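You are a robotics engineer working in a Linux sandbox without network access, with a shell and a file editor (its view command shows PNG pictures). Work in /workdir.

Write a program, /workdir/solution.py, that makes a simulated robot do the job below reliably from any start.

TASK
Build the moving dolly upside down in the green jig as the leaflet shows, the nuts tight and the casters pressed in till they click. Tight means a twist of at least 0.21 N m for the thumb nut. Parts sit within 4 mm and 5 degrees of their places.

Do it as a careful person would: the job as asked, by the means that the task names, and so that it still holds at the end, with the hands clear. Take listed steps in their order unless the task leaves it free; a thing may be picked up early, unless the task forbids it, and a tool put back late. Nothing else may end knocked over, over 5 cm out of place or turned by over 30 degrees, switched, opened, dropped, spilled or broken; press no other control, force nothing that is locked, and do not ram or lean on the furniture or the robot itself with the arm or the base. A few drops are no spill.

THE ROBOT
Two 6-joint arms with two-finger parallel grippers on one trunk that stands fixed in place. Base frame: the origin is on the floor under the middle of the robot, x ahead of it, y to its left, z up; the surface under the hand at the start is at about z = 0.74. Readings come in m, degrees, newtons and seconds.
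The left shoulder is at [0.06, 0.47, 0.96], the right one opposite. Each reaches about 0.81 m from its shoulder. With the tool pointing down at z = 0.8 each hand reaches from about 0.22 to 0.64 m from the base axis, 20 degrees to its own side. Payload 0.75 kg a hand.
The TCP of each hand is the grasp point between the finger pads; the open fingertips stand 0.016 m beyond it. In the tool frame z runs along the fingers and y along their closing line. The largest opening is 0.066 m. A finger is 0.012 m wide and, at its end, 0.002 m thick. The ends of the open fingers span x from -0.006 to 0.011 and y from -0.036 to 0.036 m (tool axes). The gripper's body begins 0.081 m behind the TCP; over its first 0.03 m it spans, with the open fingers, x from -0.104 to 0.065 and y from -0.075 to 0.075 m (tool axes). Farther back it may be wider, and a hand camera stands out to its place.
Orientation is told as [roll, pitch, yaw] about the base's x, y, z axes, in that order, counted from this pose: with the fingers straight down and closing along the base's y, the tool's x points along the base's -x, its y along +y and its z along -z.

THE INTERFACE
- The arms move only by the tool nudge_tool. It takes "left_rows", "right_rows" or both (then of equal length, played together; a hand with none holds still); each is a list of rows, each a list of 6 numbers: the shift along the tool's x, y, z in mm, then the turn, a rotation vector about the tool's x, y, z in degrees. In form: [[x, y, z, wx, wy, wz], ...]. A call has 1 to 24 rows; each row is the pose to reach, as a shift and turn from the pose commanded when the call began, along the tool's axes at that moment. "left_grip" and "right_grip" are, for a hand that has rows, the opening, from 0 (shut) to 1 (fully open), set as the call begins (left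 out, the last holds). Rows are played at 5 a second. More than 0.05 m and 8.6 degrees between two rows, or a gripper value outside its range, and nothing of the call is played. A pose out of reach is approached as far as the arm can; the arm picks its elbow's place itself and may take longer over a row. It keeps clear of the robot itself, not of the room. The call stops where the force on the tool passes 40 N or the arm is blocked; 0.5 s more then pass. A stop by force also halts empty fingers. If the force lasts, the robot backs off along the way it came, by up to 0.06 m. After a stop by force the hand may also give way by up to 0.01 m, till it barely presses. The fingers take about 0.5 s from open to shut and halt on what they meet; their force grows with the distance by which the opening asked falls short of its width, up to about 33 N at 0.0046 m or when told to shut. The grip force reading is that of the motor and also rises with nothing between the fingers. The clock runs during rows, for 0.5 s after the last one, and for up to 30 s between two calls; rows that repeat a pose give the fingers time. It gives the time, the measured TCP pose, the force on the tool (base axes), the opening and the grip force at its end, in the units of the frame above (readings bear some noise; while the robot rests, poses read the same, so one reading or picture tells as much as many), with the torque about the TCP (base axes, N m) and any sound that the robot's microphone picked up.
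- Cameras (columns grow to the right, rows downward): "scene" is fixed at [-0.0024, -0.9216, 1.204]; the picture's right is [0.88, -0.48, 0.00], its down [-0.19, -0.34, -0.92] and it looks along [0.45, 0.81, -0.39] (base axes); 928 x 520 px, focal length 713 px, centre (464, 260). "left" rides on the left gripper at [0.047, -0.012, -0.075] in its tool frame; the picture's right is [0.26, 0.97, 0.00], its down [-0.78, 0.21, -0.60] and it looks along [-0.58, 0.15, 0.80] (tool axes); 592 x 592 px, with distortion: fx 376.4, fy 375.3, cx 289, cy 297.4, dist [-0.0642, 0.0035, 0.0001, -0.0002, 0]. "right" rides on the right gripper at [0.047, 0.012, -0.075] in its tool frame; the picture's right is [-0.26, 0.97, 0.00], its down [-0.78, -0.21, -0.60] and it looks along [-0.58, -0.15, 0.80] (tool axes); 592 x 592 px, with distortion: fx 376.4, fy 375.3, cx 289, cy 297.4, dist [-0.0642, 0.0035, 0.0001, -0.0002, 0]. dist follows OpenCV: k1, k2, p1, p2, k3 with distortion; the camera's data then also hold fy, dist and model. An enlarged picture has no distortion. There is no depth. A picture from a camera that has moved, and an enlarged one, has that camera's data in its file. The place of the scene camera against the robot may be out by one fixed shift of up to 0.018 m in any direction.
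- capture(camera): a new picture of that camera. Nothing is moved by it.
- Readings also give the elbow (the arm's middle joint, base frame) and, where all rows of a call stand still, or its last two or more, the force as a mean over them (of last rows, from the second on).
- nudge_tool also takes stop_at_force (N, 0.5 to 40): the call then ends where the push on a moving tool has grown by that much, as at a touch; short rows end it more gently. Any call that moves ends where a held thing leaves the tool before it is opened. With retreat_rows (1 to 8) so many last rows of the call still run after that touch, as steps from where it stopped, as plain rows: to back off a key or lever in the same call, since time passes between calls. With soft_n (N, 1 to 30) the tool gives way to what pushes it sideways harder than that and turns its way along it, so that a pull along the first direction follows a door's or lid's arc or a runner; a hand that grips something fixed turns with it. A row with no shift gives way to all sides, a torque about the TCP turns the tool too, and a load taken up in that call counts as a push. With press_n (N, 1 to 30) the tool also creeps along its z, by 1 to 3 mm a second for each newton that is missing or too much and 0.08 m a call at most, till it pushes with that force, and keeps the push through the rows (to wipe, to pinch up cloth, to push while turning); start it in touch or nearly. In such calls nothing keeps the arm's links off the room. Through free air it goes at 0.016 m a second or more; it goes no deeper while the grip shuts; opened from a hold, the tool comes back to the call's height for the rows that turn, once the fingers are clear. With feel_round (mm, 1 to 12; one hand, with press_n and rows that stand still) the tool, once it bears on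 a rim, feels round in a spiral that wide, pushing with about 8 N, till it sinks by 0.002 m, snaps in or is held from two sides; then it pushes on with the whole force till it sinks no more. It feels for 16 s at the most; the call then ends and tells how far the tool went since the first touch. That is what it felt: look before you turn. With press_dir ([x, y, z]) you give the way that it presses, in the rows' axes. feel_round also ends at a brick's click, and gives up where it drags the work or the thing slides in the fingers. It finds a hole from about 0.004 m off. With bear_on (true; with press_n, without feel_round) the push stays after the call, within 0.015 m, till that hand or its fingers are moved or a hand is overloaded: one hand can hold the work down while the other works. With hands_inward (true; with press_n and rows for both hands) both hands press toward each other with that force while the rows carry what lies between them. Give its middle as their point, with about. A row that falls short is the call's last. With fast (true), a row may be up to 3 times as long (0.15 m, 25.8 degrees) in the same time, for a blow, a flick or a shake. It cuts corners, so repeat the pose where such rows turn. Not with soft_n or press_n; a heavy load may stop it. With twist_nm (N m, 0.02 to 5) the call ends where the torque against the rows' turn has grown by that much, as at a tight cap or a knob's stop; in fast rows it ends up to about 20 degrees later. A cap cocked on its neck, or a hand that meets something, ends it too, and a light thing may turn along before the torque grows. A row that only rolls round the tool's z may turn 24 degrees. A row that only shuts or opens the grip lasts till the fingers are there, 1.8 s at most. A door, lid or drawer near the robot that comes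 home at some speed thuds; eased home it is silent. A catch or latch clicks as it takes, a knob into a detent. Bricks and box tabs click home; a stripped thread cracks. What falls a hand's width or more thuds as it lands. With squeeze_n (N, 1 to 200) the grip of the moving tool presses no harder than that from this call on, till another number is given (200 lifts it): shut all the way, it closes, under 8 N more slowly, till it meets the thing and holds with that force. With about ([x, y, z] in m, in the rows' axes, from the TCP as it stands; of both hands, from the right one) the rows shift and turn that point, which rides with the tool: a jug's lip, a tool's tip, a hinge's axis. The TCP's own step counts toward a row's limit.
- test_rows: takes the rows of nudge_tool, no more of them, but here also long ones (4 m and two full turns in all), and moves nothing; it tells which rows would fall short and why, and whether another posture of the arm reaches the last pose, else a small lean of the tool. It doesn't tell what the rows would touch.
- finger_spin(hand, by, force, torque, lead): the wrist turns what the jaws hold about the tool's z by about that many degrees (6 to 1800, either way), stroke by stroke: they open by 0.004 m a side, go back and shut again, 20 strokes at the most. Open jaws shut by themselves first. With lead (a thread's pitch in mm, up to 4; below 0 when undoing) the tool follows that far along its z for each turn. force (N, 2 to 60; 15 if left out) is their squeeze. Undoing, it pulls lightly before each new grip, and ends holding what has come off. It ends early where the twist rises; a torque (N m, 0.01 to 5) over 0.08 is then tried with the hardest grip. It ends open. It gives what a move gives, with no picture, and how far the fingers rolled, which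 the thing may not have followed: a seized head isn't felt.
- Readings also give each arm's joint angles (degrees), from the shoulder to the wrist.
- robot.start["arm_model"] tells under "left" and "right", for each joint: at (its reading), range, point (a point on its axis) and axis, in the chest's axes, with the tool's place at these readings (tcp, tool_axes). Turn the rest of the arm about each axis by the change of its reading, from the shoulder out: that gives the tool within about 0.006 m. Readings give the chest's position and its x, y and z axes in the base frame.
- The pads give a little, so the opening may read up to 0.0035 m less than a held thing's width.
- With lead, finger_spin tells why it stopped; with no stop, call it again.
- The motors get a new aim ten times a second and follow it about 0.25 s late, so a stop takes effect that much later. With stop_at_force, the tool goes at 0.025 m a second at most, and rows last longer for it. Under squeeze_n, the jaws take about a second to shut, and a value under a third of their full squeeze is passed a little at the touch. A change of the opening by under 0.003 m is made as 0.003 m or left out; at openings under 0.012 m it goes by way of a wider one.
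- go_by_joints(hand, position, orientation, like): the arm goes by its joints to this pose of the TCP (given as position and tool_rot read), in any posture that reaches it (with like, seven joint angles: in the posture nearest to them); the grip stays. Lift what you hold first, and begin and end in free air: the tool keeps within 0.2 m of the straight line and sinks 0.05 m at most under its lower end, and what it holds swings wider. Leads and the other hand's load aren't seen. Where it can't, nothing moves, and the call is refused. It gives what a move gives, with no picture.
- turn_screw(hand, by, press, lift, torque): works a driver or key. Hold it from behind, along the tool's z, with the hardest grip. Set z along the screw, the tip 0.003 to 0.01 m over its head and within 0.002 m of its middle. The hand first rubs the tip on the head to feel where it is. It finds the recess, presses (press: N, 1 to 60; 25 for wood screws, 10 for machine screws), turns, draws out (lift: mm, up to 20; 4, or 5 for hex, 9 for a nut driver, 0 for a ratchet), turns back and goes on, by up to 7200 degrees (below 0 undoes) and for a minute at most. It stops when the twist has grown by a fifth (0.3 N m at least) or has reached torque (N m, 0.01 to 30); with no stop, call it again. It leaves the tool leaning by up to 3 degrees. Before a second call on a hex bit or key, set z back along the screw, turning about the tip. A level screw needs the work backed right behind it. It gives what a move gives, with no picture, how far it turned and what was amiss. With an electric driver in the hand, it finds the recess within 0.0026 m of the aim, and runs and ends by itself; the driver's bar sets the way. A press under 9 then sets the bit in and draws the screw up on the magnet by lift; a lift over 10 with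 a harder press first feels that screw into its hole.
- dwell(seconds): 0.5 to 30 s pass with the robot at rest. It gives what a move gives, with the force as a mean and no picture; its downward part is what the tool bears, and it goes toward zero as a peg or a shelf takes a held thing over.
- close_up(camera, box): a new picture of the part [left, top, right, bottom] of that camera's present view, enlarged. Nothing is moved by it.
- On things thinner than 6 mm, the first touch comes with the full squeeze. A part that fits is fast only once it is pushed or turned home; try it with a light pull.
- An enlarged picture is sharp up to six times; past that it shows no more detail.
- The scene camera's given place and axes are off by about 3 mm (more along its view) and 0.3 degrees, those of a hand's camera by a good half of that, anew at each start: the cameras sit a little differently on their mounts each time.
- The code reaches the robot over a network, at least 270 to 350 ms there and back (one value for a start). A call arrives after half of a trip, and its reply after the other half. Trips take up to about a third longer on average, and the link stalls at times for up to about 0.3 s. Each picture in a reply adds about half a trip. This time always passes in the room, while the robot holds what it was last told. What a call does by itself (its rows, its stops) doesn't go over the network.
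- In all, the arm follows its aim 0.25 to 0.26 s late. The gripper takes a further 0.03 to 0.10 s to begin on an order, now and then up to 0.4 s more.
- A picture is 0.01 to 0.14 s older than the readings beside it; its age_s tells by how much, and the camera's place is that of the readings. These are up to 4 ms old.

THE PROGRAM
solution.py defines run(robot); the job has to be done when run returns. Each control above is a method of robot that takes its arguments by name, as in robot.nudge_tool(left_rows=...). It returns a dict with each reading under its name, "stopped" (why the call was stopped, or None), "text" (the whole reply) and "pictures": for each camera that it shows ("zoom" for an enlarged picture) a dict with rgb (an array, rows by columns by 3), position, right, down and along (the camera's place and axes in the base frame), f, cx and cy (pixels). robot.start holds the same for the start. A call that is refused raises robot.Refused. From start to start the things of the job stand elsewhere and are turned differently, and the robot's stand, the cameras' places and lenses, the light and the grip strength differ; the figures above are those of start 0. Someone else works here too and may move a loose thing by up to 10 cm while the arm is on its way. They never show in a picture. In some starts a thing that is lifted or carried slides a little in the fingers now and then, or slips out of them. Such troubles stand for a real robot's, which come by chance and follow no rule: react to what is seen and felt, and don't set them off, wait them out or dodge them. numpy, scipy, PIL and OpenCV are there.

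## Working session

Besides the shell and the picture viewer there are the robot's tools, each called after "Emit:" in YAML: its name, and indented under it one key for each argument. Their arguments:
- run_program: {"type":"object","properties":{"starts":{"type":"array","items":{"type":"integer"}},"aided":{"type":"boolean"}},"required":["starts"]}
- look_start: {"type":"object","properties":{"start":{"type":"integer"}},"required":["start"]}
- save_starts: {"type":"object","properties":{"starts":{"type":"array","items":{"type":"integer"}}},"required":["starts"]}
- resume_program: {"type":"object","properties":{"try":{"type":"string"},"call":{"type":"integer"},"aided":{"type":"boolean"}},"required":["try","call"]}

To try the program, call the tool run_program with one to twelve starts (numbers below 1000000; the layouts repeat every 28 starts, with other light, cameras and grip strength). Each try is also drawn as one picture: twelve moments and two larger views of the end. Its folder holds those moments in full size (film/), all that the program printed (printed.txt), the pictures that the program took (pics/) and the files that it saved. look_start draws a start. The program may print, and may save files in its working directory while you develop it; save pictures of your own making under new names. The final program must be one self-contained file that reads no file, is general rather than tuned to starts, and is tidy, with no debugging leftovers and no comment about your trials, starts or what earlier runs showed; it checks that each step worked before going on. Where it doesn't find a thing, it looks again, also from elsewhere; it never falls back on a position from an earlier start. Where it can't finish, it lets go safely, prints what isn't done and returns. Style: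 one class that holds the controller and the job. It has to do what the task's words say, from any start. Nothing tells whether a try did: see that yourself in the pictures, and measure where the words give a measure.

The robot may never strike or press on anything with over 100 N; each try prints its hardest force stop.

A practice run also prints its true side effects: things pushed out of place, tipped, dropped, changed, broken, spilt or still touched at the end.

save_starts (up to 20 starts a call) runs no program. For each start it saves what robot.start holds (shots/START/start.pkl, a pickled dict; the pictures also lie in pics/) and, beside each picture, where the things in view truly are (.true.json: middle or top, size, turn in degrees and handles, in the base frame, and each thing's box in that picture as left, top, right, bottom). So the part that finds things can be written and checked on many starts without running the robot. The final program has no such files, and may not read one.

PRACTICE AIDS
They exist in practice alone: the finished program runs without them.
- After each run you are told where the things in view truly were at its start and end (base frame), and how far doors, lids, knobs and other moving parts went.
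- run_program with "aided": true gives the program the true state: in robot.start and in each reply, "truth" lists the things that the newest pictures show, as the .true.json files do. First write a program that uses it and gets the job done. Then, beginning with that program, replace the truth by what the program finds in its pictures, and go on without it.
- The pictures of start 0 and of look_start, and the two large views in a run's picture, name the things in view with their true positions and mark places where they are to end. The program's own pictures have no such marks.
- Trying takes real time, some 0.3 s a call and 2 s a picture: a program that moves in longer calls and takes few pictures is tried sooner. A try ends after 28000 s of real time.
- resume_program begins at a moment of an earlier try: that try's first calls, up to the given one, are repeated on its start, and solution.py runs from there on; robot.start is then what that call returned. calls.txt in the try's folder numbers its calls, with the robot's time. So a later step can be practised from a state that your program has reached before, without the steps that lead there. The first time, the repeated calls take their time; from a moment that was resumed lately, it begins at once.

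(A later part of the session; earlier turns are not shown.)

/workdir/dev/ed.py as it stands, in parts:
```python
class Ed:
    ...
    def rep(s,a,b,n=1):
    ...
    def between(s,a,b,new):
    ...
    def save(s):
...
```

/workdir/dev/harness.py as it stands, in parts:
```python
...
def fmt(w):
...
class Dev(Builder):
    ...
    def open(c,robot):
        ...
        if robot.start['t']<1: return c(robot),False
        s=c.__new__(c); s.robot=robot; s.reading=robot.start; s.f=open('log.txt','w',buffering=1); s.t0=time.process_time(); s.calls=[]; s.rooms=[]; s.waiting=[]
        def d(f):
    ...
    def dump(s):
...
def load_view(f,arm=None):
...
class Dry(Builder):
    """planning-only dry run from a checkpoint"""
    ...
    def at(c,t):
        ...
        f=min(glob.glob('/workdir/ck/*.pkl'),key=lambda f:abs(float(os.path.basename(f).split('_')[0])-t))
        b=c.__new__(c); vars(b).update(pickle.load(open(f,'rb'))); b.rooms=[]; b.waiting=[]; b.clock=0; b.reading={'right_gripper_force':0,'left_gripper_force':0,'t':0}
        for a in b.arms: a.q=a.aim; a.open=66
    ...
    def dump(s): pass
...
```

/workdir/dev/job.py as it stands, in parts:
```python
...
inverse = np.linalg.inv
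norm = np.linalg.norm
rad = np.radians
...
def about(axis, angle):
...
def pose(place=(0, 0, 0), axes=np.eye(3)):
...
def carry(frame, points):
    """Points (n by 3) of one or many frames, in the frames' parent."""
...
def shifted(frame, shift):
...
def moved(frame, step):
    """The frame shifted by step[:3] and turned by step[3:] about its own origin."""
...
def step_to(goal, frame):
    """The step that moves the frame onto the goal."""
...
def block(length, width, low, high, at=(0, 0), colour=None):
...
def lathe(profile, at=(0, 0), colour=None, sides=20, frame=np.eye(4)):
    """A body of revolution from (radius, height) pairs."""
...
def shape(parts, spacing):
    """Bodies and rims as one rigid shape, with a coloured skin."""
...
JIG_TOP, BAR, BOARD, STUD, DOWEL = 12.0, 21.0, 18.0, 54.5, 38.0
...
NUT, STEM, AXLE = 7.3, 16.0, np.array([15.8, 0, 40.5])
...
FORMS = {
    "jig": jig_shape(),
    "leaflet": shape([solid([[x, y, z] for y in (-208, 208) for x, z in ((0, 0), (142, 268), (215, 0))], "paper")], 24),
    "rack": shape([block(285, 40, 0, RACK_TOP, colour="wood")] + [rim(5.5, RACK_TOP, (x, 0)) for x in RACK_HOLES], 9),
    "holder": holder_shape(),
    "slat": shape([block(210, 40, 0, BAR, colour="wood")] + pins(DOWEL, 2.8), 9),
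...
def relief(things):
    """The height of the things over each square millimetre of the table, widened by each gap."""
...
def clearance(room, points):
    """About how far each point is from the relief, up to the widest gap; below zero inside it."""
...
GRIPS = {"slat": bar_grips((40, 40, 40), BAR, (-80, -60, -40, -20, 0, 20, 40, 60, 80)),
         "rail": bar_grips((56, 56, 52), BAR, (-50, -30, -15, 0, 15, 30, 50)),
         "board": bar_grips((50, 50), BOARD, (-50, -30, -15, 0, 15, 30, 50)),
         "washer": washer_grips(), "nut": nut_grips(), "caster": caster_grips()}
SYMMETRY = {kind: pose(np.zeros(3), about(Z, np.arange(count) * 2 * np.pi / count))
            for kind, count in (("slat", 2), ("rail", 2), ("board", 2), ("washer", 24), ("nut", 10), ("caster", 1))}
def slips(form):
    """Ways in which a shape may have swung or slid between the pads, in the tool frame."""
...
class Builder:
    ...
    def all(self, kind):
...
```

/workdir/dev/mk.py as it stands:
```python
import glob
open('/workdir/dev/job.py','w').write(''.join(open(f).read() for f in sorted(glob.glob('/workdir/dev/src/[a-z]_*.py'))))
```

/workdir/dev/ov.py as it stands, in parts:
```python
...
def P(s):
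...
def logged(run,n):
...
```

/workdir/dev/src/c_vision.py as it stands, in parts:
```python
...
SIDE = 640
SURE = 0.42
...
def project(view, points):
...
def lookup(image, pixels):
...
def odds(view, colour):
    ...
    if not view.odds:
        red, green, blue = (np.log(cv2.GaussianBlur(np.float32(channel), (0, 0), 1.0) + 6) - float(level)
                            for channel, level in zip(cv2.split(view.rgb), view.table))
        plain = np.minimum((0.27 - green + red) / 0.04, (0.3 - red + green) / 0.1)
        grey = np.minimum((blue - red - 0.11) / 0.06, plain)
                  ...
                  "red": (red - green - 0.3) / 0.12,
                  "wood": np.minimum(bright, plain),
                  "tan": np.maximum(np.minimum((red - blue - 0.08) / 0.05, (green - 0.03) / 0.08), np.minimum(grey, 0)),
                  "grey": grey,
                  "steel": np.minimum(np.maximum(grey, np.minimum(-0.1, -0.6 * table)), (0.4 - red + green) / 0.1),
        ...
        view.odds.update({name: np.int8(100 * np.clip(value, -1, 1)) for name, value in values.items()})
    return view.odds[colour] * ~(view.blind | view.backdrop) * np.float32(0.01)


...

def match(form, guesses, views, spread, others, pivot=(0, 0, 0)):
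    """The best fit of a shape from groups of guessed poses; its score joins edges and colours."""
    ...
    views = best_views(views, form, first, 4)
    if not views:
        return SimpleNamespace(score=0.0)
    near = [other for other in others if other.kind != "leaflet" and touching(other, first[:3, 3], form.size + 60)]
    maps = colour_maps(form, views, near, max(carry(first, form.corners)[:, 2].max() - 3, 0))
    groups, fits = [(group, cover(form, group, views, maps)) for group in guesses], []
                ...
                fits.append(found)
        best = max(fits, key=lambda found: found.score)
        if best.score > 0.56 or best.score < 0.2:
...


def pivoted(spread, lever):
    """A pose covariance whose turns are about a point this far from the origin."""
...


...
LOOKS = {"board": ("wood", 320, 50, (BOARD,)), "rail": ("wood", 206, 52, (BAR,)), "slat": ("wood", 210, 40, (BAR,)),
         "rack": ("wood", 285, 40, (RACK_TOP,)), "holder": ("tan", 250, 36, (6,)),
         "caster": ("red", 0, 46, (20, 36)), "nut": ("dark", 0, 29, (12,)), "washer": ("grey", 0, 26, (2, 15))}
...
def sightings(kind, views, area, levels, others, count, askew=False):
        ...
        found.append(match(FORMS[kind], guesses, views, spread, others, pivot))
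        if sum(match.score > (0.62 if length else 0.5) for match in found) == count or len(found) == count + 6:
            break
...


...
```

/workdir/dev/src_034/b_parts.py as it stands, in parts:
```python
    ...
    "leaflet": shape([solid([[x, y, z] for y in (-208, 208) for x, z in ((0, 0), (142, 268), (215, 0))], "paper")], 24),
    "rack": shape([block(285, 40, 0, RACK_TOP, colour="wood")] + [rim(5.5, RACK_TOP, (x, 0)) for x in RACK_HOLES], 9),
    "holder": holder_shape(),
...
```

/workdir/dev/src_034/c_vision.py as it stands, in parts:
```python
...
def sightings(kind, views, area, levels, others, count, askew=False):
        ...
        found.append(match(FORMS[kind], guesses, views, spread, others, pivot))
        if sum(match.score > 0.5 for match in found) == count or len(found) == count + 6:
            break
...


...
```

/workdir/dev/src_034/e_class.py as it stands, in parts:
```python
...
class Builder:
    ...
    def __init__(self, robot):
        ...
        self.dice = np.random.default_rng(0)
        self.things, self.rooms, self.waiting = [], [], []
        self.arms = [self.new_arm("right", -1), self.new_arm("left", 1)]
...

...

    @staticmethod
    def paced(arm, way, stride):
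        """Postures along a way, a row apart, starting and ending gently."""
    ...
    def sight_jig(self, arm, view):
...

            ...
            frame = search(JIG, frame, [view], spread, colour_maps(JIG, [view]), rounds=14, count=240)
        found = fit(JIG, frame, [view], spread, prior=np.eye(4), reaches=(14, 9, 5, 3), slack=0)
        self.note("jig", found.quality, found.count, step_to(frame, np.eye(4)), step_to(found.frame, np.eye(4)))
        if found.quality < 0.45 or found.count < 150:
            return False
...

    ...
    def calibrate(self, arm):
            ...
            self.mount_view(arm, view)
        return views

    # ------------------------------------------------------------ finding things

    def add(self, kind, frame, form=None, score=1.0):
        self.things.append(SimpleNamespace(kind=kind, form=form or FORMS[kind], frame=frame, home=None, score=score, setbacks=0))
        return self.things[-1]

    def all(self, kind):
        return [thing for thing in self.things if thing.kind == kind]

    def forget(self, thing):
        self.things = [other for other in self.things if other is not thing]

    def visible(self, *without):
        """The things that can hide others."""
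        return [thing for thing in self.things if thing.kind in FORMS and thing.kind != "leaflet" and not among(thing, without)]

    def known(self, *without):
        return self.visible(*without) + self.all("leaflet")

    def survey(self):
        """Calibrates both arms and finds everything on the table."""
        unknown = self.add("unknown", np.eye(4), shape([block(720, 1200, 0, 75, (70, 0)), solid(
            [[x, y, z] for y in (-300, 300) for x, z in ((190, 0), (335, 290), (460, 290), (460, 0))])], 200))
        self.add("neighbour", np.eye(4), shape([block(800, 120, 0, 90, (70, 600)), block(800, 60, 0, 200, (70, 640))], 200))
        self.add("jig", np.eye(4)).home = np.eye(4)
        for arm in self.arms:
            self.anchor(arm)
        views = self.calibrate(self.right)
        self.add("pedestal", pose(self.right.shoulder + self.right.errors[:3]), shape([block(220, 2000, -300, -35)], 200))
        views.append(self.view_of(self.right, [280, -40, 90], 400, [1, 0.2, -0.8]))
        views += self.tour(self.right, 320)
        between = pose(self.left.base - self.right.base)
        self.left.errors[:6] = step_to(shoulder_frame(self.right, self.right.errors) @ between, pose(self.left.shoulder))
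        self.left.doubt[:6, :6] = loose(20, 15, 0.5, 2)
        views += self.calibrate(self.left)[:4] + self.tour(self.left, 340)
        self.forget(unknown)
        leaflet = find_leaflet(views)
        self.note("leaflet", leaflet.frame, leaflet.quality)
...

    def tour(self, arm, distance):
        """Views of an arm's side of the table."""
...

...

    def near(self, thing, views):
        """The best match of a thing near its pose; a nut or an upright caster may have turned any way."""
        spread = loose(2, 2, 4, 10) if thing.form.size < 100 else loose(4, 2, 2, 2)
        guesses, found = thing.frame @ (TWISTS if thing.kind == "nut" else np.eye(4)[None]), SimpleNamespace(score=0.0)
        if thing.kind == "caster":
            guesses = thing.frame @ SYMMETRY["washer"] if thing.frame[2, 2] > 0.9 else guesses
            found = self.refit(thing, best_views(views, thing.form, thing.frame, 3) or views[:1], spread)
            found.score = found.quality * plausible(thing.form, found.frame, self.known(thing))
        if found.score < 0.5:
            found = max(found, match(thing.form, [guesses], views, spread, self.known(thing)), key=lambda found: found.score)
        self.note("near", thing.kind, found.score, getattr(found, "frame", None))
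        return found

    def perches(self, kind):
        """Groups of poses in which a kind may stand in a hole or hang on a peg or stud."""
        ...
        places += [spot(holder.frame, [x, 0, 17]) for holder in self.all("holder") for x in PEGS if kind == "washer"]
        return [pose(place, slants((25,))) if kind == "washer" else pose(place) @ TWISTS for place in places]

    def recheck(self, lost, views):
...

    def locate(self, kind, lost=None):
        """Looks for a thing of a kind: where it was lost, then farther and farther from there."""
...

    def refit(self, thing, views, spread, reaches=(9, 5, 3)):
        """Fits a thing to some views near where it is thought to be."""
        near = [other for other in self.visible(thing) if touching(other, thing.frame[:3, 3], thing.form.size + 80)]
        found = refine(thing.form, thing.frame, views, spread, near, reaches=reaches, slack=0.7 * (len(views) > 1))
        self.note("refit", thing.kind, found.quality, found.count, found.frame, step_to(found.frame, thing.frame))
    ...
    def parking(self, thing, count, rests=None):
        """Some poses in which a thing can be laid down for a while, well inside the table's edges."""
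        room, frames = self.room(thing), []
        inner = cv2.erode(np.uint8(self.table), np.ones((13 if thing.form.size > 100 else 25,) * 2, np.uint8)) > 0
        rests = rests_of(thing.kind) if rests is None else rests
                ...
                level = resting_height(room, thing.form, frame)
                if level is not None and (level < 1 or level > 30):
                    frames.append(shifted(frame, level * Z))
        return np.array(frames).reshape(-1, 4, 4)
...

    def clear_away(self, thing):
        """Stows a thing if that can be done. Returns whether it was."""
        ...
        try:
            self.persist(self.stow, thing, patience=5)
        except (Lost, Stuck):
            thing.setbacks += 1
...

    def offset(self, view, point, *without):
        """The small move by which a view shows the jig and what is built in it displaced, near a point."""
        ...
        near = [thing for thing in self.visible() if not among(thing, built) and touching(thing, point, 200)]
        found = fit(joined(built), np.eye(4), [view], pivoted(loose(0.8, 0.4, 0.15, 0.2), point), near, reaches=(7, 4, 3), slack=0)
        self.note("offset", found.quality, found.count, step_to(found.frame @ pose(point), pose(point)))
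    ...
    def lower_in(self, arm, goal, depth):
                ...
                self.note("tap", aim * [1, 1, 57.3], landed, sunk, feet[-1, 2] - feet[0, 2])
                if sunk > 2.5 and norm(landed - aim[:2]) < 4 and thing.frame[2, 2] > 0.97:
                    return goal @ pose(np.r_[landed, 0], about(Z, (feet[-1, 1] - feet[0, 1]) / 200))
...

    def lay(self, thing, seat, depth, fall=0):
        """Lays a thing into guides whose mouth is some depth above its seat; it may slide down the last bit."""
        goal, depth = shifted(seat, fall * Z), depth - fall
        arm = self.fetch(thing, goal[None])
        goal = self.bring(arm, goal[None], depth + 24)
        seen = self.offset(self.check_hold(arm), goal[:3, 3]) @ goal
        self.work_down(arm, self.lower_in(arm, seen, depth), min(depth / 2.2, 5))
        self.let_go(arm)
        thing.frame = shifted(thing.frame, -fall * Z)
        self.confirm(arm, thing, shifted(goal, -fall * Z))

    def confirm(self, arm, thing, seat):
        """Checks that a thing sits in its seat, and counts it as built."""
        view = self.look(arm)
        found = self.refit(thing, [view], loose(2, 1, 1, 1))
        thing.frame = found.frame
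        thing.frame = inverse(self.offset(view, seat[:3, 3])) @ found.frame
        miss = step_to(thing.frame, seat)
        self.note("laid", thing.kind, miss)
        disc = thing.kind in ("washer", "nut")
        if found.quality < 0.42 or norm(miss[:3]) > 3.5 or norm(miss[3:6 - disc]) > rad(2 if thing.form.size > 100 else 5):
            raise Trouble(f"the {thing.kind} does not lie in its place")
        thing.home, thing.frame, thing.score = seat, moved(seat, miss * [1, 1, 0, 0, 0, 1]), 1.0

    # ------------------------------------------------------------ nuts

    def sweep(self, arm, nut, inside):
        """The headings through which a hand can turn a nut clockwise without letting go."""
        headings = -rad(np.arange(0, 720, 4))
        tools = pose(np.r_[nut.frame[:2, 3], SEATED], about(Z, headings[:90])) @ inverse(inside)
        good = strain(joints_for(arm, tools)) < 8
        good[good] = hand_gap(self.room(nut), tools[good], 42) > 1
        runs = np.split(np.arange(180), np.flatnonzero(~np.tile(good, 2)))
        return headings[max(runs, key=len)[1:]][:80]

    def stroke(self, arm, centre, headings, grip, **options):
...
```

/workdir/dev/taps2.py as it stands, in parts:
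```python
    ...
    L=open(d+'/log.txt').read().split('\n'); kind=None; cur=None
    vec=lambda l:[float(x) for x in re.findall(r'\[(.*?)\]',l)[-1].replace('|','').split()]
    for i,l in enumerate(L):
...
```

```bash
cd /workdir; cat > dev/t5.py <<'E'
import sys; sys.path.insert(0,'dev')
from harness import *
import glob,re
from ov import P
def views(run,n=28):
    arms={x.name:x for x in pickle.load(open(f'/workdir/runs/{run}/arms.pkl','rb'))}
    return [load_view(f,arms[pickle.load(open(f,'rb'))['arm']]) for f in sorted(glob.glob(f'/workdir/runs/{run}/v*.pkl'))[:n]]
def surveyed(run):
    out=[]
    for l in open(f'runs/{run}/log.txt'):
        m=re.match(r' *\d+ +[\d.]+ c\d+ (board|rack|rail|slat|holder|caster|nut|washer) <(.*?)> ([\d.]+)',l)
        if m: out.append(SimpleNamespace(kind=m[1],form=FORMS[m[1]],frame=P(m[2]),score=float(m[3])))
    return out
if __name__=='__main__':
  for run in sorted(glob.glob('runs/03[24]_*')):
    run=run[5:]
    if not os.path.exists(f'runs/{run}/arms.pkl'): continue
    V=views(run); T=surveyed(run); out=[]
    if run.endswith('24'):
        for t in T:
            if t.kind=='rack': t.frame=pose([4,-320,0])
            if t.kind=='slat': t.frame=pose([168,2,0],about(Z,np.pi/2))
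    for kind in ('slat','rack','holder'):
        t=[t for t in T if t.kind==kind][0]; top=t.form.points[t.form.normals[:,2]>.9]; C=[]
        for v in best_views(V,t.form,t.frame,4):
            px=project(v,carry(t.frame,top*[.95,.7,1])); px=px[(np.abs(px-320)<318).all(1)&~lookup(v.blind,px)]
            C.append(np.median(np.log(lookup(v.rgb,px)+6.)-v.table,0))
        C=np.array(C); out.append('%s g %.2f..%.2f r-b %.2f..%.2f'%(kind,C[:,1].min(),C[:,1].max(),(C[:,0]-C[:,2]).min(),(C[:,0]-C[:,2]).max()))
    print(run[9:].rjust(2),' | '.join(out))
E
python3 dev/t5.py
```

```text
 0 slat g 0.61..0.86 r-b -0.15..0.05 | rack g 0.41..0.47 r-b 0.07..0.13 | holder g 0.21..0.33 r-b 0.09..0.13
 1 slat g 0.70..0.96 r-b 0.02..0.11 | rack g 0.37..0.53 r-b 0.10..0.19 | holder g 0.06..0.37 r-b 0.09..0.16
10 slat g 0.69..0.90 r-b 0.06..0.13 | rack g 0.40..0.51 r-b 0.09..0.16 | holder g 0.27..0.35 r-b 0.12..0.17
11 slat g 0.62..0.98 r-b 0.00..0.14 | rack g 0.35..0.52 r-b 0.08..0.17 | holder g 0.13..0.28 r-b 0.04..0.15
 2 slat g 0.67..0.87 r-b -0.13..-0.03 | rack g 0.41..0.45 r-b 0.08..0.15 | holder g 0.19..0.31 r-b 0.10..0.14
 3 slat g 0.71..0.97 r-b -0.18..-0.03 | rack g 0.37..0.52 r-b 0.09..0.16 | holder g 0.22..0.31 r-b 0.12..0.15
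 5 slat g 0.68..0.83 r-b -0.04..-0.01 | rack g 0.37..0.46 r-b 0.08..0.17 | holder g 0.19..0.31 r-b 0.12..0.16
 6 slat g 0.71..1.02 r-b -0.15..0.08 | rack g 0.34..0.52 r-b 0.09..0.19 | holder g 0.08..0.31 r-b 0.10..0.15
 7 slat g 0.69..0.97 r-b -0.08..0.14 | rack g 0.43..0.50 r-b 0.07..0.15 | holder g 0.10..0.30 r-b 0.09..0.21
 8 slat g 0.66..0.87 r-b -0.19..-0.07 | rack g 0.42..0.50 r-b 0.07..0.15 | holder g 0.19..0.34 r-b 0.09..0.13
14 slat g 0.74..0.89 r-b 0.04..0.09 | rack g 0.42..0.49 r-b 0.08..0.17 | holder g 0.17..0.28 r-b 0.16..0.20
16 slat g 0.67..1.00 r-b -0.04..0.06 | rack g 0.37..0.48 r-b 0.10..0.17 | holder g 0.18..0.31 r-b 0.08..0.16
17 slat g 0.68..0.91 r-b -0.18..-0.05 | rack g 0.37..0.50 r-b 0.11..0.17 | holder g 0.20..0.34 r-b 0.10..0.18
18 slat g 0.70..0.88 r-b 0.03..0.07 | rack g 0.41..0.49 r-b 0.05..0.16 | holder g 0.24..0.34 r-b 0.12..0.17
19 slat g 0.73..0.88 r-b -0.05..0.06 | rack g 0.40..0.47 r-b 0.09..0.16 | holder g 0.22..0.32 r-b 0.08..0.16
20 slat g 0.65..0.88 r-b 0.04..0.09 | rack g 0.35..0.45 r-b 0.08..0.17 | holder g 0.14..0.33 r-b 0.10..0.18
21 slat g 0.73..0.88 r-b 0.07..0.10 | rack g 0.44..0.52 r-b 0.11..0.15 | holder g 0.26..0.35 r-b 0.10..0.16
22 slat g 0.67..0.82 r-b -0.02..0.05 | rack g 0.43..0.48 r-b 0.05..0.15 | holder g 0.24..0.35 r-b 0.11..0.14
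23 slat g 0.70..0.89 r-b 0.02..0.07 | rack g 0.39..0.49 r-b 0.10..0.15 | holder g 0.27..0.37 r-b 0.12..0.15
24 slat g 0.68..0.97 r-b -0.00..0.09 | rack g 0.32..0.44 r-b 0.11..0.23 | holder g 0.14..0.29 r-b 0.07..0.15
25 slat g 0.68..0.87 r-b -0.18..0.10 | rack g 0.35..0.49 r-b 0.08..0.15 | holder g 0.15..0.32 r-b 0.10..0.16
```

```bash
cd /workdir/dev; cat > /tmp/e1.py <<'E'
from ed import Ed
e=Ed('c_vision.py')
e.rep('''                  "wood": np.minimum(bright, plain),
''','''                  "wood": np.minimum(bright, plain),
                  "oak": np.minimum(np.minimum(green - 0.12, 0.64 - green) / 0.1, plain),
''')
e.rep('"rack": ("wood", 285','"rack": ("oak", 285')
e.rep("if sum(match.score > (0.62 if length else 0.5) for match in found) == count","if sum(match.score > 0.5 for match in found) == count")
e.save()
Ed('b_parts.py').rep('block(285, 40, 0, RACK_TOP, colour="wood")','block(285, 40, 0, RACK_TOP, colour="oak")').save()
E
PYTHONPATH=. python3 /tmp/e1.py; cd ..; cat > dev/t4.py <<'E'
import sys; sys.path.insert(0,'dev')
from t5 import *
for run in sys.argv[1:]:
    V=views(run)
    things=[SimpleNamespace(kind='jig',form=JIG,frame=np.eye(4),score=1)]
    f=find_leaflet(V); things.append(SimpleNamespace(kind='leaflet',form=FORMS['leaflet'],frame=f.frame,score=1))
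    for v in V: v.backdrop=silhouette(v,[carry(f.frame,FORMS["leaflet"].corners)],0)
    area=table_top(V); area=cv2.dilate(np.uint8(area),np.ones((7,7),np.uint8))>0; area&=relief(things[1:])[::3,::3,0]<=0
    print(run,*['%.2f@%d,%d'%(f.score,*f.frame[:2,3]) for f in sightings('rack',V,area,(0,),things,3)[:3] if f.score>0.1])
E
python3 dev/t4.py 034_start24 034_start20 034_start16 034_start21 034_start17 032_start3 032_start7 032_start0
```

```text
034_start24 0.59@4,-319 0.40@-166,-320 0.20@79,474
034_start20 0.69@3,-319 0.39@-165,-319 0.28@199,499
034_start16 0.71@4,-319 0.33@149,321 0.29@19,213
034_start21 0.67@4,-319 0.37@-155,-320 0.32@28,-414
034_start17 0.67@4,-320 0.38@20,212 0.31@-156,-320
032_start3 0.74@4,-320 0.41@-166,-319 0.29@194,499
032_start7 0.74@4,-321 0.37@-30,225 0.33@-164,-322
032_start0 0.70@4,-320 0.50@-146,-320 0.37@-7,214
```

```bash
cd /workdir/dev; cat > /tmp/e1.py <<'E'
from ed import Ed
e=Ed('c_vision.py')
e.rep("if sum(match.score > 0.5 for match in found) == count","if sum(match.score > (0.6 if length else 0.5) for match in found) == count")
e.rep('''        red, green, blue = (np.log(cv2.GaussianBlur(np.float32(channel), (0, 0), 1.0) + 6) - float(level)
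                            for channel, level in zip(cv2.split(view.rgb), view.table))
''','''        small = cv2.resize(np.float32(view.rgb), None, fx=0.5, fy=0.5, interpolation=cv2.INTER_AREA)
        red, green, blue = (np.log(cv2.GaussianBlur(channel, (0, 0), 0.4) + 6) - float(level)
                            for channel, level in zip(cv2.split(small), view.table))
''')
e.rep('''    return view.odds[colour] * ~(view.blind | view.backdrop) * np.float32(0.01)
''','''    return cv2.resize(view.odds[colour] * np.float32(0.01), (SIDE, SIDE)) * ~(view.blind | view.backdrop)
''')
e.rep('''def match(form''','''def likeliest(*matches):
    return max(matches, key=lambda found: found.score, default=SimpleNamespace(score=0.0))


def match(form''')
e.rep('''    if not views:
        return SimpleNamespace(score=0.0)
''','''    if not views:
        return likeliest()
''')
e.rep("best = max(fits, key=lambda found: found.score)","best = likeliest(*fits)")
e.save()

e=Ed('e_class.py')
e.between('    def survey(self):','        unknown = self.add','''    def survey(self):
        """Finds everything on the table, but for washers, which other parts may hide."""
        self.take_stock(self.first_views())
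        for kind in [kind for kind in GRIPS if kind != "washer"]:
            for thing in self.all(kind):
                if thing.score < 0.5:
                    with suppress(Lost):
                        self.relocate(thing)
            with suppress(Lost):
                while len(self.all(kind)) < COUNTS[kind]:
                    self.discover(kind)

    def first_views(self):
        """Calibrates both arms and looks over the table, keeping high above it."""
''')
e.between('        leaflet = find_leaflet(views)','    def tour(self','''        return views

    def take_stock(self, views):
        """Finds the leaflet, the table's edges, the fixtures and the parts in some views."""
        leaflet = find_leaflet(views)
        self.note("leaflet", leaflet.frame, leaflet.quality)
        self.add("leaflet", leaflet.frame)
        for view in views:
            self.mount_view(self.left if view.arm == "left" else self.right, view)
        self.table = table_top(views) & (self.room(*self.visible())[::PLAN_STEP, ::PLAN_STEP, 0] <= 0)
        self.area = cv2.dilate(np.uint8(self.table), np.ones((7, 7), np.uint8)) > 0
        for kind, count in COUNTS.items():
            for found in sightings(kind, views, self.area, (0,), self.known(), count)[:count]:
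                if found.score > (SURE if kind in GRIPS else 0.25) and plausible(FORMS[kind], found.frame, self.known()):
                    self.add(kind, found.frame, score=found.score)
                    self.note(kind, found.frame, found.score)
        for rack in self.all("rack"):
            rack.home = rack.frame
        for kind in GRIPS:
            while len(self.all(kind)) < COUNTS[kind]:
                found = self.seek(kind, views, self.area, self.known())
                if found.score < (SURE if kind == "washer" else 0.25):
                    break
                self.add(kind, found.frame, score=found.score)
                self.note(kind, found.frame, found.score)

''')
e.rep('''np.eye(4)[None]), SimpleNamespace(score=0.0)''','''np.eye(4)[None]), likeliest()''')
e.rep('''found = max(found, match(thing.form, [guesses], views, spread, self.known(thing)), key=lambda found: found.score)''',
 '''found = likeliest(found, match(thing.form, [guesses], views, spread, self.known(thing), AXLE * (thing.kind == "caster")))''')
e.rep('''        return [pose(place, slants((25,))) if kind == "washer" else pose(place) @ TWISTS for place in places]
''','''        tilts = slants((25, 45, 65))
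        return [pose(place + 6 * tilts[:, :, 2] * [1, 1, 0], tilts) if kind == "washer" else pose(place) @ TWISTS for place in places]
''')
e.between('    def locate(self, kind, lost=None):','    @staticmethod\n    def gap_between','''    def seek(self, kind, views, area, others):
        """The best match of a kind within an area: on a perch, lying flat, or askew on other things."""
        best = likeliest()
        for guesses in self.perches(kind):
            if best.score < 0.5 and area[cell_of(guesses[0, :3, 3])] and plausible(FORMS[kind], guesses[0], others):
                best = likeliest(best, match(FORMS[kind], [guesses], views, loose(1.5, 2, 8, 10), others))
        for levels, askew in (((0,), False), ((5, JIG_TOP, 25, 35, 51), True)):
            if best.score < 0.5:
                best = likeliest(best, *sightings(kind, views, area, levels, others, 1, askew))
        self.note("seek", kind, best.score, getattr(best, "frame", None))
        return best

    def inspect(self, thing, views, ring, others):
        """Adds views round the place of a thing, keeping the hands above wherever it may be. Returns its best match."""
        distance, spread, radius = (((180, 15, 110), (240, 90, 220)), ((280, 40, 130), (320, 130, 260)))[int(thing.form.size > 100)][ring]
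        place, height = thing.frame[:3, 3], np.clip(top_of(thing), 50, 120)
        doubt = self.add("unknown", pose(place * [1, 1, 0]), shape([lathe([(100, 0), (100, height)])], 200))
        try:
            views += self.views_around(place, distance, spread)
        finally:
            self.forget(doubt)
        if ring == 0:
            self.recheck(thing, views)
        best = self.near(thing, views)
        if best.score < 0.5:
            best = likeliest(best, self.seek(thing.kind, views, self.area & (norm(PLAN - place[:2], axis=2) < radius), others))
        return best

    def locate(self, kind, lost=None):
        """Looks for a thing of a kind: where it was lost, then farther and farther from there.

        What only might be the thing gets a closer look, and is ruled out if it is not.
        """
        views, others = [], self.known(lost)
        for stage in range(0 if lost else 2, 4):
            if stage < 2:
                best = self.inspect(lost, views, stage, others)
            else:
                views += [view for arm in self.arms for view in self.tour(arm, 380 - 50 * stage)]
                best = self.seek(kind, views, self.area, others)
            for _ in range(1 if stage < 2 else 3):
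                if 0.25 < best.score <= (SURE if stage < 2 else 0.55):
                    suspect = SimpleNamespace(kind=kind, form=FORMS[kind], frame=best.frame, score=0.0)
                    best = self.inspect(suspect, [], 0, others)
                    if best.score > SURE:
                        return best
                    if stage > 1:
                        others.append(suspect)
                        best = self.seek(kind, views, self.area, others)
            if best.score > SURE:
                return best
        raise Lost(f"a {kind} is not to be found")

    def relocate(self, thing):
        thing.score = 0.0
        try:
            found = self.locate(thing.kind, thing)
        except Lost:
            self.forget(thing)
            raise
        thing.frame, thing.score = found.frame, found.score

''')
e.rep("found = refine(thing.form, thing.frame, views, spread, near, reaches=reaches, slack=0.7 * (len(views) > 1))","found = refine(thing.form, thing.frame, views, spread, near, slack=0.7 * (len(views) > 1))")
e.rep("def refit(self, thing, views, spread, reaches=(9, 5, 3)):","def refit(self, thing, views, spread):")
e.rep("reaches=(14, 9, 5, 3), slack=0)\n\n        fits","reaches=(14, 9, 5, 3))\n\n        fits")
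e.rep("found = fit(joined(built), np.eye(4), [view], pivoted(loose(0.8, 0.4, 0.15, 0.2), point), near, reaches=(7, 4, 3), slack=0)",
 "found = refine(joined(built), np.eye(4), [view], pivoted(loose(0.8, 0.5, 0.15, 0.2), point), near, reaches=(8, 4, 3))")
e.rep('''                if level is not None and (level < 1 or level > 30):
                    frames.append''','''                if level is not None and (level < 1 or level > 30 and plausible(thing.form, shifted(frame, level * Z), others) == 1):
                    frames.append''')
e.rep("        room, frames = self.room(thing), []\n","        room, others, frames = self.room(thing), self.known(thing), []\n")
e.rep('''            self.persist(self.stow, thing, patience=5)
''','''            self.persist(self.stow, thing, patience=5)
''')
e.between('    def clear_away(self, thing):','    def offset(self','''    def clear_away(self, thing, *waiting):
        """Stows a thing, if that can be done, while another waits for it. Returns whether it was."""
        self.note("clear", thing.kind, thing.frame)
        before, self.waiting = self.waiting, self.waiting + waiting
        try:
            self.persist(self.stow, thing, patience=5)
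        except (Lost, Stuck):
            thing.setbacks += 1
            return False
        finally:
            self.waiting = before
        return True

    def make_room(self, thing, seat):
        """Clears away what lies on a thing, at its seat or, for a bar, in the jig. Returns whether there was anything."""
        cleared = False
        for other in self.loose_things():
            if other is not thing and any(touching(other, frame[:3, 3], thing.form.size + 160) for frame in (thing.frame, seat)):
                room = relief([other])
                on_it = clearance(room, carry(thing.frame, thing.form.points) + 3 * Z).min() < 0 and middle_of(other)[2] > middle_of(thing)[2]
                at_seat = clearance(room, carry(seat, thing.form.points)).min() < 6
                in_jig = thing.form.size > 100 > other.form.size and (np.abs(other.frame[:2, 3]) < JIG.corners[:, :2].max(0)).all()
                if on_it or at_seat or in_jig:
                    cleared |= self.clear_away(other, thing)
        return cleared

    def free(self, thing, goals, fitting):
        """Clears away a neighbour that keeps the hands from a thing. Returns whether it did."""
        others = [other for other in self.loose_things() if not among(other, (thing, *self.waiting)) and self.gap_between(thing, other) < 70]
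        others = sorted(others, key=lambda other: self.gap_between(thing, other))[:min(3, 4 - len(self.waiting))]
        others.sort(key=lambda other: not self.choose(thing, goals, fitting, 5, True, (other,)))
        return any(self.clear_away(other, thing) for other in others)

''')
e.rep("self.things, self.rooms, self.waiting = [], [], []","self.things, self.rooms, self.waiting = [], [], ()")
e.rep("and thing.frame[2, 2] > 0.97:","and thing.frame[2, 2] > (0.82 if thing.kind == \"washer\" else 0.97):")
e.between('    def lay(self, thing, seat','    # ------------------------------------------------------------ nuts','''    def lay(self, thing, seat, depth, fall=0):
        """Lays a thing into guides whose mouth is some depth above its seat; it may slide down the last bit."""
        if not self.seated(thing, seat):
            goal, depth = shifted(seat, fall * Z), depth - fall
            arm = self.fetch(thing, goal[None])
            goal = self.bring(arm, goal[None], depth + 24)
            felt = self.lower_in(arm, self.offset(self.check_hold(arm), goal[:3, 3]) @ goal, depth)
            self.work_down(arm, pose(felt[:3, 3], thing.frame[:3, :3]) if fall else felt, min(depth / 2.2, 5))
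            self.let_go(arm)
            thing.frame = shifted(felt, -fall * Z)
            self.confirm(arm, thing, seat)
        thing.home, thing.frame = seat, moved(seat, self.miss(thing, seat) * [1, 1, 0, 0, 0, 1])

    @staticmethod
    def miss(thing, seat):
        """The step from a seat to a thing, as far as its symmetry tells."""
        steps = step_to(thing.frame, seat @ SYMMETRY[thing.kind])
        return steps[norm(steps[:, 3:], axis=1).argmin()]

    def seated(self, thing, seat):
        miss, flat = self.miss(thing, seat), thing.kind == "washer"
        rise = top_of(thing) - carry(seat, thing.form.corners)[:, 2].max()
        return thing.score > SURE and norm(miss[:2]) < 4 and abs(rise) < 3.5 + 3 * flat and norm(miss[3:]) < rad(5 + 10 * flat)

    def confirm(self, arm, thing, seat):
        """Checks that a thing sits in its seat."""
        view = self.look(arm)
        found = self.refit(thing, [view], loose(2, 1, 1, 1))
        thing.frame, thing.score = found.frame, found.quality
        thing.frame = inverse(self.offset(view, seat[:3, 3])) @ found.frame
        self.note("laid", thing.kind, self.miss(thing, seat))
        if not self.seated(thing, seat):
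            raise Trouble(f"the {thing.kind} does not lie in its place")

''')
e.save()
E
PYTHONPATH=. python3 /tmp/e1.py; sed -i 's/s.waiting=\[\]/s.waiting=()/; s/b.waiting=\[\]/b.waiting=()/' harness.py; cd ..; cat > dev/t6.py <<'E'
import sys; sys.path.insert(0,'dev')
from t5 import *
b=Dry.at(630.7); b.forget(min(b.all('caster'),key=lambda t:norm(t.frame[:2,3]-[-68,-363])))
for w in b.all('washer'): b.forget(w)
for ns in ((405,430),(405,455),(372,382)):
    V=[load_view(f) for f in sorted(glob.glob('runs/034_start14/v*.pkl')) if ns[0]<=int(f[-8:-4])<=ns[1]]
    g=b.perches('washer')[-3]
    f=match(FORMS['washer'],[g],V,loose(1.5,2,8,10),b.known()); vs=best_views(V,FORMS['washer'],f.frame,4)
    print(fmt(g[0]),fmt(f.frame),fmt(f.score),fmt(f.quality),likeness(FORMS['washer'],f.frame,vs,colour_maps(FORMS['washer'],vs)))
    for fr in g:
        r=fit(FORMS['washer'],fr,vs,loose(2,2,10,1),b.all('holder'),reaches=(7,5,3,3))
        if r.quality>.55: print('   ',fmt(r.frame),fmt(r.quality),fmt(likeness(FORMS['washer'],r.frame,vs,colour_maps(FORMS['washer'],vs))))
E
python3 dev/t6.py
```

```text
<-24.9 -415.4 17.3 | 0.0 0.0 0.0> <-28.1 -418.3 16.3 | 64.2 4.9 15.8> 0.00 0.20 -0.8716413447845155
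<-24.9 -415.4 17.3 | 0.0 0.0 0.0> <-24.9 -418.2 16.3 | 74.5 -4.7 -17.6> 0.00 0.19 -0.5532109445993093
    <-29.7 -412.5 18.6 | -51.3 -43.8 36.5> 0.61 -0.49
    <-29.8 -412.1 19.2 | -18.1 -63.3 -8.3> 0.60 -0.50
<-24.9 -415.4 17.3 | 0.0 0.0 0.0> <-29.8 -412.3 18.6 | -51.3 -44.3 33.6> 0.47 0.61 0.08687038416895722
    <-29.5 -412.5 18.3 | -36.1 -55.0 14.2> 0.60 0.07
    <-29.5 -412.7 18.2 | -46.2 -48.0 28.6> 0.60 0.07
    <-29.7 -412.4 18.5 | -30.1 -58.3 6.4> 0.60 0.07
    <-29.7 -412.6 18.4 | -51.6 -44.1 36.9> 0.60 0.09
    <-29.9 -412.3 18.7 | -19.6 -61.5 -6.8> 0.59 0.07
    <-29.8 -412.5 18.5 | -55.3 -39.8 44.8> 0.57 0.11
```

```bash
cd /workdir/dev; cat > /tmp/e1.py <<'E'
from ed import Ed
e=Ed('c_vision.py')
e.rep('''    near = [other for other in others if other.kind != "leaflet" and touching(other, first[:3, 3], form.size + 60)]
    maps''','''    near = neighbours(form, first, others)
    maps''')
e.rep('''def pivoted(''','''def match_edges(form, guesses, views, spread, others):
    """The best fit by edges alone, for bare metal that mirrors the colours around it."""
    views, near = best_views(views, form, guesses[0], 4), neighbours(form, guesses[0], others)
    fits = [fit(form, guess, views, spread, near) for guess in guesses if views]
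    for found in fits:
        found.score = 0.9 * found.quality * plausible(form, found.frame, others)
    return likeliest(*fits)


def neighbours(form, frame, others):
    return [other for other in others if other.kind != "leaflet" and touching(other, frame[:3, 3], form.size + 70)]


def pivoted(''')
e.save()
e=Ed('e_class.py')
e.between('    def near(self, thing, views):','    def perches','''    def near(self, thing, views):
        """The best match of a thing near its pose; a nut or an upright caster may have turned any way."""
        spread, others = loose(2, 2, 4, 10) if thing.form.size < 100 else loose(4, 2, 2, 2), self.known(thing)
        turns = TWISTS if thing.kind == "nut" else SYMMETRY["washer"][:24 if thing.kind == "caster" and thing.frame[2, 2] > 0.9 else 1]
        found = match_edges(thing.form, [thing.frame], views, spread, others) if thing.kind in ("caster", "washer") else likeliest()
        if found.score < 0.5:
            found = likeliest(found, match(thing.form, [thing.frame @ turns], views, spread, others))
        self.note("near", thing.kind, found.score, getattr(found, "frame", None))
        return found

''')
e.rep('''                best = likeliest(best, match(FORMS[kind], [guesses], views, loose(1.5, 2, 8, 10), others))
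''','''                best = likeliest(best, match(FORMS[kind], [guesses], views, loose(1.5, 2, 6, 10), others))
                if best.score < 0.5 and kind == "washer":
                    best = likeliest(best, match_edges(FORMS[kind], guesses, views, loose(2, 2, 10, 1), others))
''')
e.rep("tilts = slants((25, 45, 65))","tilts = slants((25, 55))")
e.rep('''        near = [other for other in self.visible(thing) if touching(other, thing.frame[:3, 3], thing.form.size + 80)]
''','''        near = neighbours(thing.form, thing.frame, self.visible(thing))
''')
e.save()
E
PYTHONPATH=. python3 /tmp/e1.py; cd ..; cat > dev/t6.py <<'E'
import sys; sys.path.insert(0,'dev')
from t5 import *
b=Dry.at(630.7); b.forget(min(b.all('caster'),key=lambda t:norm(t.frame[:2,3]-[-68,-363])))
for w in b.all('washer'): b.forget(w)
for ns in ((405,430),(405,455),(372,382)):
    V=[load_view(f) for f in sorted(glob.glob('runs/034_start14/v*.pkl')) if ns[0]<=int(f[-8:-4])<=ns[1]]
    t0=time.process_time()
    print(*['%.2f'%match_edges(FORMS['washer'],g,V,loose(2,2,10,1),b.known()).score for g in b.perches('washer')],time.process_time()-t0)
E
python3 dev/t6.py
```

```text
0.65 0.37 0.16 0.21 0.64 0.41 0.69 0.42 0.26 0.44 0.24 0.34 5.01570359
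0.64 0.39 0.16 0.24 0.67 0.39 0.67 0.44 0.26 0.44 0.24 0.25 6.685689806
0.25 0.00 0.23 0.28 0.00 0.00 0.58 0.00 0.64 0.55 0.24 0.31 2.3648481319999988
```

```bash
cd /workdir; sed -i 's/tilts = slants((25, 55))/tilts = slants((25, 45, 65))/' dev/src/e_class.py; python3 dev/mk.py; cat > dev/t7.py <<'E'
import sys; sys.path.insert(0,'dev')
from t5 import *
from ov import logged
for run,n in (('17',180),('17',182),('17',185),('22',776)):
    v=load_view(f'runs/034_start{run}/v{n:04d}.pkl'); d=pickle.load(open(f'runs/034_start{run}/v{n:04d}.pkl','rb')); tool=v.frame@d['fingers']
    l=[l for l in open(f'runs/034_start{run}/log.txt') if l.split()[0]==str(n) and 'held' in l][0]
    T=logged('034_start'+run,n)[0][1]; st=np.array([float(x) for x in re.findall(r'\[(.*?)\]',l)[0].replace('|','').split()]); st[3:]=rad(st[3:])
    T0=moved(T,-st); inside=inverse(tool)@T0; t0=time.process_time()
    fits=[refine(FORMS['caster'],tool@s@inside,[v],loose(2,2,3,3),reaches=(14,9,5,3)) for s in np.r_[[np.eye(4)],slips(FORMS['caster'])]]
    f=max(fits,key=lambda f:f.quality); print(run,n,np.round([f.quality for f in fits],2),fmt(step_to(inverse(tool)@f.frame,inside)),time.process_time()-t0)
E
python3 dev/t7.py; cat > dev/t8.py <<'E'
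import sys; sys.path.insert(0,'dev')
from t5 import *
import resource
class Off(Dry):
    near=Builder.near; refit=Builder.refit
    def note(s,*w): s.out.append(w)
for run in sys.argv[1:]:
    if os.path.exists(f'runs/{run}/arms.pkl'): V=views(run)
    else: V=[load_view(f) for f in sorted(glob.glob(f'runs/{run}/v*.pkl'))[:28]]
    b=Off.at(131.4); b.out=[]; b.things=[t for t in b.things if t.kind in('jig','neighbour','pedestal')]; t0=time.process_time()
    def mv(arm,view): view.backdrop=silhouette(view,[carry(t.frame,t.form.corners) for t in b.all('leaflet')],0)
    b.mount_view=mv; b.take_stock(V)
    print(run[9:],*['%s '%k[:4]+','.join('%.0f'%(100*t.score) for t in b.all(k)) for k in COUNTS],'cpu %.0f rss %d'%(time.process_time()-t0,resource.getrusage(0).ru_maxrss//1024))
    for w in b.out:
        if w[0]=='seek': print('     ',*map(fmt,w))
    for t in b.things: t.form=None if t.kind in FORMS else t.form
    pickle.dump((b.things,b.table,b.area),open(f'runs/{run}/stock.pkl','wb'))
E
(python3 dev/t8.py 034_start{14,15,16,17,18,19,20,21,22,23,24} > /tmp/o1 2>&1 & python3 dev/t8.py 034_start25 032_start{0,1,2,3,5,6,7,8,10,11} > /tmp/o2 2>&1; wait); cat /tmp/o1 /tmp/o2
```

```text
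17 180 [0.54 0.18 0.13 0.18 0.18 0.1  0.55 0.18 0.15 0.12 0.16 0.23 0.13 0.54 0.23] [0.6 1.4 -0.1 | -3.03 -1.07 -3.94] 0.9283676229999999
17 182 [0.54 0.18 0.16 0.18 0.18 0.11 0.55 0.18 0.12 0.16 0.16 0.22 0.17 0.54 0.52] [0.6 1.5 -0.1 | -3.18 -1.12 -4.10] 0.9197461779999998
17 185 [0.55 0.16 0.19 0.18 0.25 0.26 0.55 0.21 0.15 0.13 0.19 0.23 0.15 0.55 0.21] [0.6 1.2 -0.2 | -3.09 -1.24 -3.89] 0.9102488499999999
22 776 [0.22 0.2  0.23 0.19 0.23 0.24 0.44 0.23 0.18 0.15 0.15 0.23 0.16 0.29 0.18] [0.7 -0.9 0.8 | 4.98 -1.78 3.26] 0.9743786360000004
14 boar 81,77 rack 69 rail 68,67 slat 66 hold 39 cast 70,69,69,68 nut 73,72,72,70 wash 79,76,75,50 cpu 36 rss 265
      seek washer 0.75 <-84.4 -414.7 19.1 | -7.4 6.5 4.6>
      seek washer 0.50 <-31.0 -412.4 17.8 | -42.2 -47.6 14.4>
15 boar 76,73 rack 74 rail 70,66 slat 66 hold 46 cast 69,68,67,51 nut 72,70,69,57 wash 75,74,72,70 cpu 29 rss 317
      seek caster 0.51 <-125.1 -346.2 19.0 | 3.8 -3.4 36.3>
16 boar 77,75 rack 71 rail 68,61 slat 67 hold 52 cast 71,68,66,65 nut 76,74,74,72 wash 79,77,76,74 cpu 32 rss 320
      seek caster 0.65 <66.6 -356.0 16.8 | -0.1 12.4 73.8>
17 boar 71,71 rack 67 rail 67,58 slat 63 hold 52 cast 65,65,65,63 nut 70,69,69,65 wash 78,76,75,74 cpu 14 rss 322
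18 boar 82,78 rack 74 rail 67,65 slat 70 hold 48 cast 70,69,65,61 nut 72,70,70,70 wash 78,78,77,76 cpu 13 rss 323
19 boar 77,72 rack 76 rail 66,65 slat 69 hold 55 cast 65,61,60,51 nut 70,69,69,67 wash 79,79,77,75 cpu 15 rss 323
20 boar 79,77 rack 69 rail 67,64 slat 65 hold 45 cast 70,69,66,56 nut 71,70,69,68 wash 79,78,78,77 cpu 22 rss 323
      seek caster 0.56 <116.9 -320.3 20.4 | 0.1 0.2 -90.3>
21 boar 80,74 rack 67 rail 64,58 slat 66 hold 52 cast 65,62,60,58 nut 67,67,66,63 wash 78,78,77,77 cpu 15 rss 323
22 boar 80,76 rack 75 rail 68,66 slat 68 hold 56 cast 71,70,68,57 nut 75,74,72,72 wash 80,79,79,76 cpu 14 rss 323
23 boar 79,72 rack 77 rail 70,66 slat 74 hold 56 cast 73,69,69,67 nut 79,74,73,72 wash 79,79,78,75 cpu 13 rss 323
24 boar 78,72 rack 60 rail 70,61 slat 67 hold 52 cast 66,65,48 nut 74,72,71,70 wash 78,77,77,74 cpu 50 rss 323
      seek caster 0.48 <52.4 -287.0 23.5 | -0.5 -54.0 81.0>
      seek caster 0.22 <239.6 -63.1 17.4 | 14.9 43.3 -79.5>
25 boar 80,76 rack 73 rail 66,64 slat 66 hold 53 cast 69,68,67,36 nut 74,74,73,72 wash 78,78,78,78 cpu 35 rss 265
      seek caster 0.36 <-183.4 -466.1 26.3 | 81.2 38.9 67.6>
0 boar 78,74 rack 70 rail 72,60 slat 69 hold 55 cast 72,67,64,57 nut 73,73,72,70 wash 79,78,78,75 cpu 13 rss 317
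1 boar 81,74 rack 74 rail 68,66 slat 68 hold 52 cast 68,67,62,62 nut 72,72,71,69 wash 76,75,68,64 cpu 12 rss 320
2 boar 77,73 rack 70 rail 72,67 slat 72 hold 54 cast 70,67,64,35 nut 73,71,71,69 wash 79,79,78,76 cpu 39 rss 321
      seek caster 0.35 <-169.8 -360.7 32.1 | 108.6 2.5 159.6>
3 boar 74,73 rack 74 rail 69,53 slat 67 hold 55 cast 74,69,64,64 nut 74,74,73,47 wash 79,78,77,77 cpu 18 rss 324
5 boar 79,76 rack 76 rail 72,58 slat 69 hold 59 cast 73,65,65,63 nut 75,74,73,73 wash 79,79,78,77 cpu 13 rss 324
6 boar 75,72 rack 70 rail 69,58 slat 68 hold 53 cast 72,67,64,55 nut 74,73,72,72 wash 78,77,77,75 cpu 14 rss 324
7 boar 76,62 rack 74 rail 64,55 slat 69 hold 44 cast 61,61,57,56 nut 63,63,63,62 wash 78,77,76 cpu 30 rss 324
      seek washer 0.37 <-22.8 421.7 40.5 | 55.3 64.1 30.4>
8 boar 79,74 rack 72 rail 65,61 slat 68 hold 52 cast 65,64,61,58 nut 68,66,66,65 wash 77,76,75,72 cpu 14 rss 324
10 boar 78,77 rack 74 rail 74,60 slat 69 hold 44 cast 72,68,68,68 nut 75,73,73,71 wash 80,78,58,75 cpu 29 rss 324
      seek washer 0.58 <48.1 -413.6 11.9 | 0.6 50.4 13.5>
      seek washer 0.75 <95.0 -413.8 19.9 | -25.8 0.3 -2.2>
11 boar 78,67 rack 73 rail 72,55 slat 66 hold 38 cast 69,62,55,53 nut 76,74,74,69 wash 77,77,77,76 cpu 20 rss 324
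```

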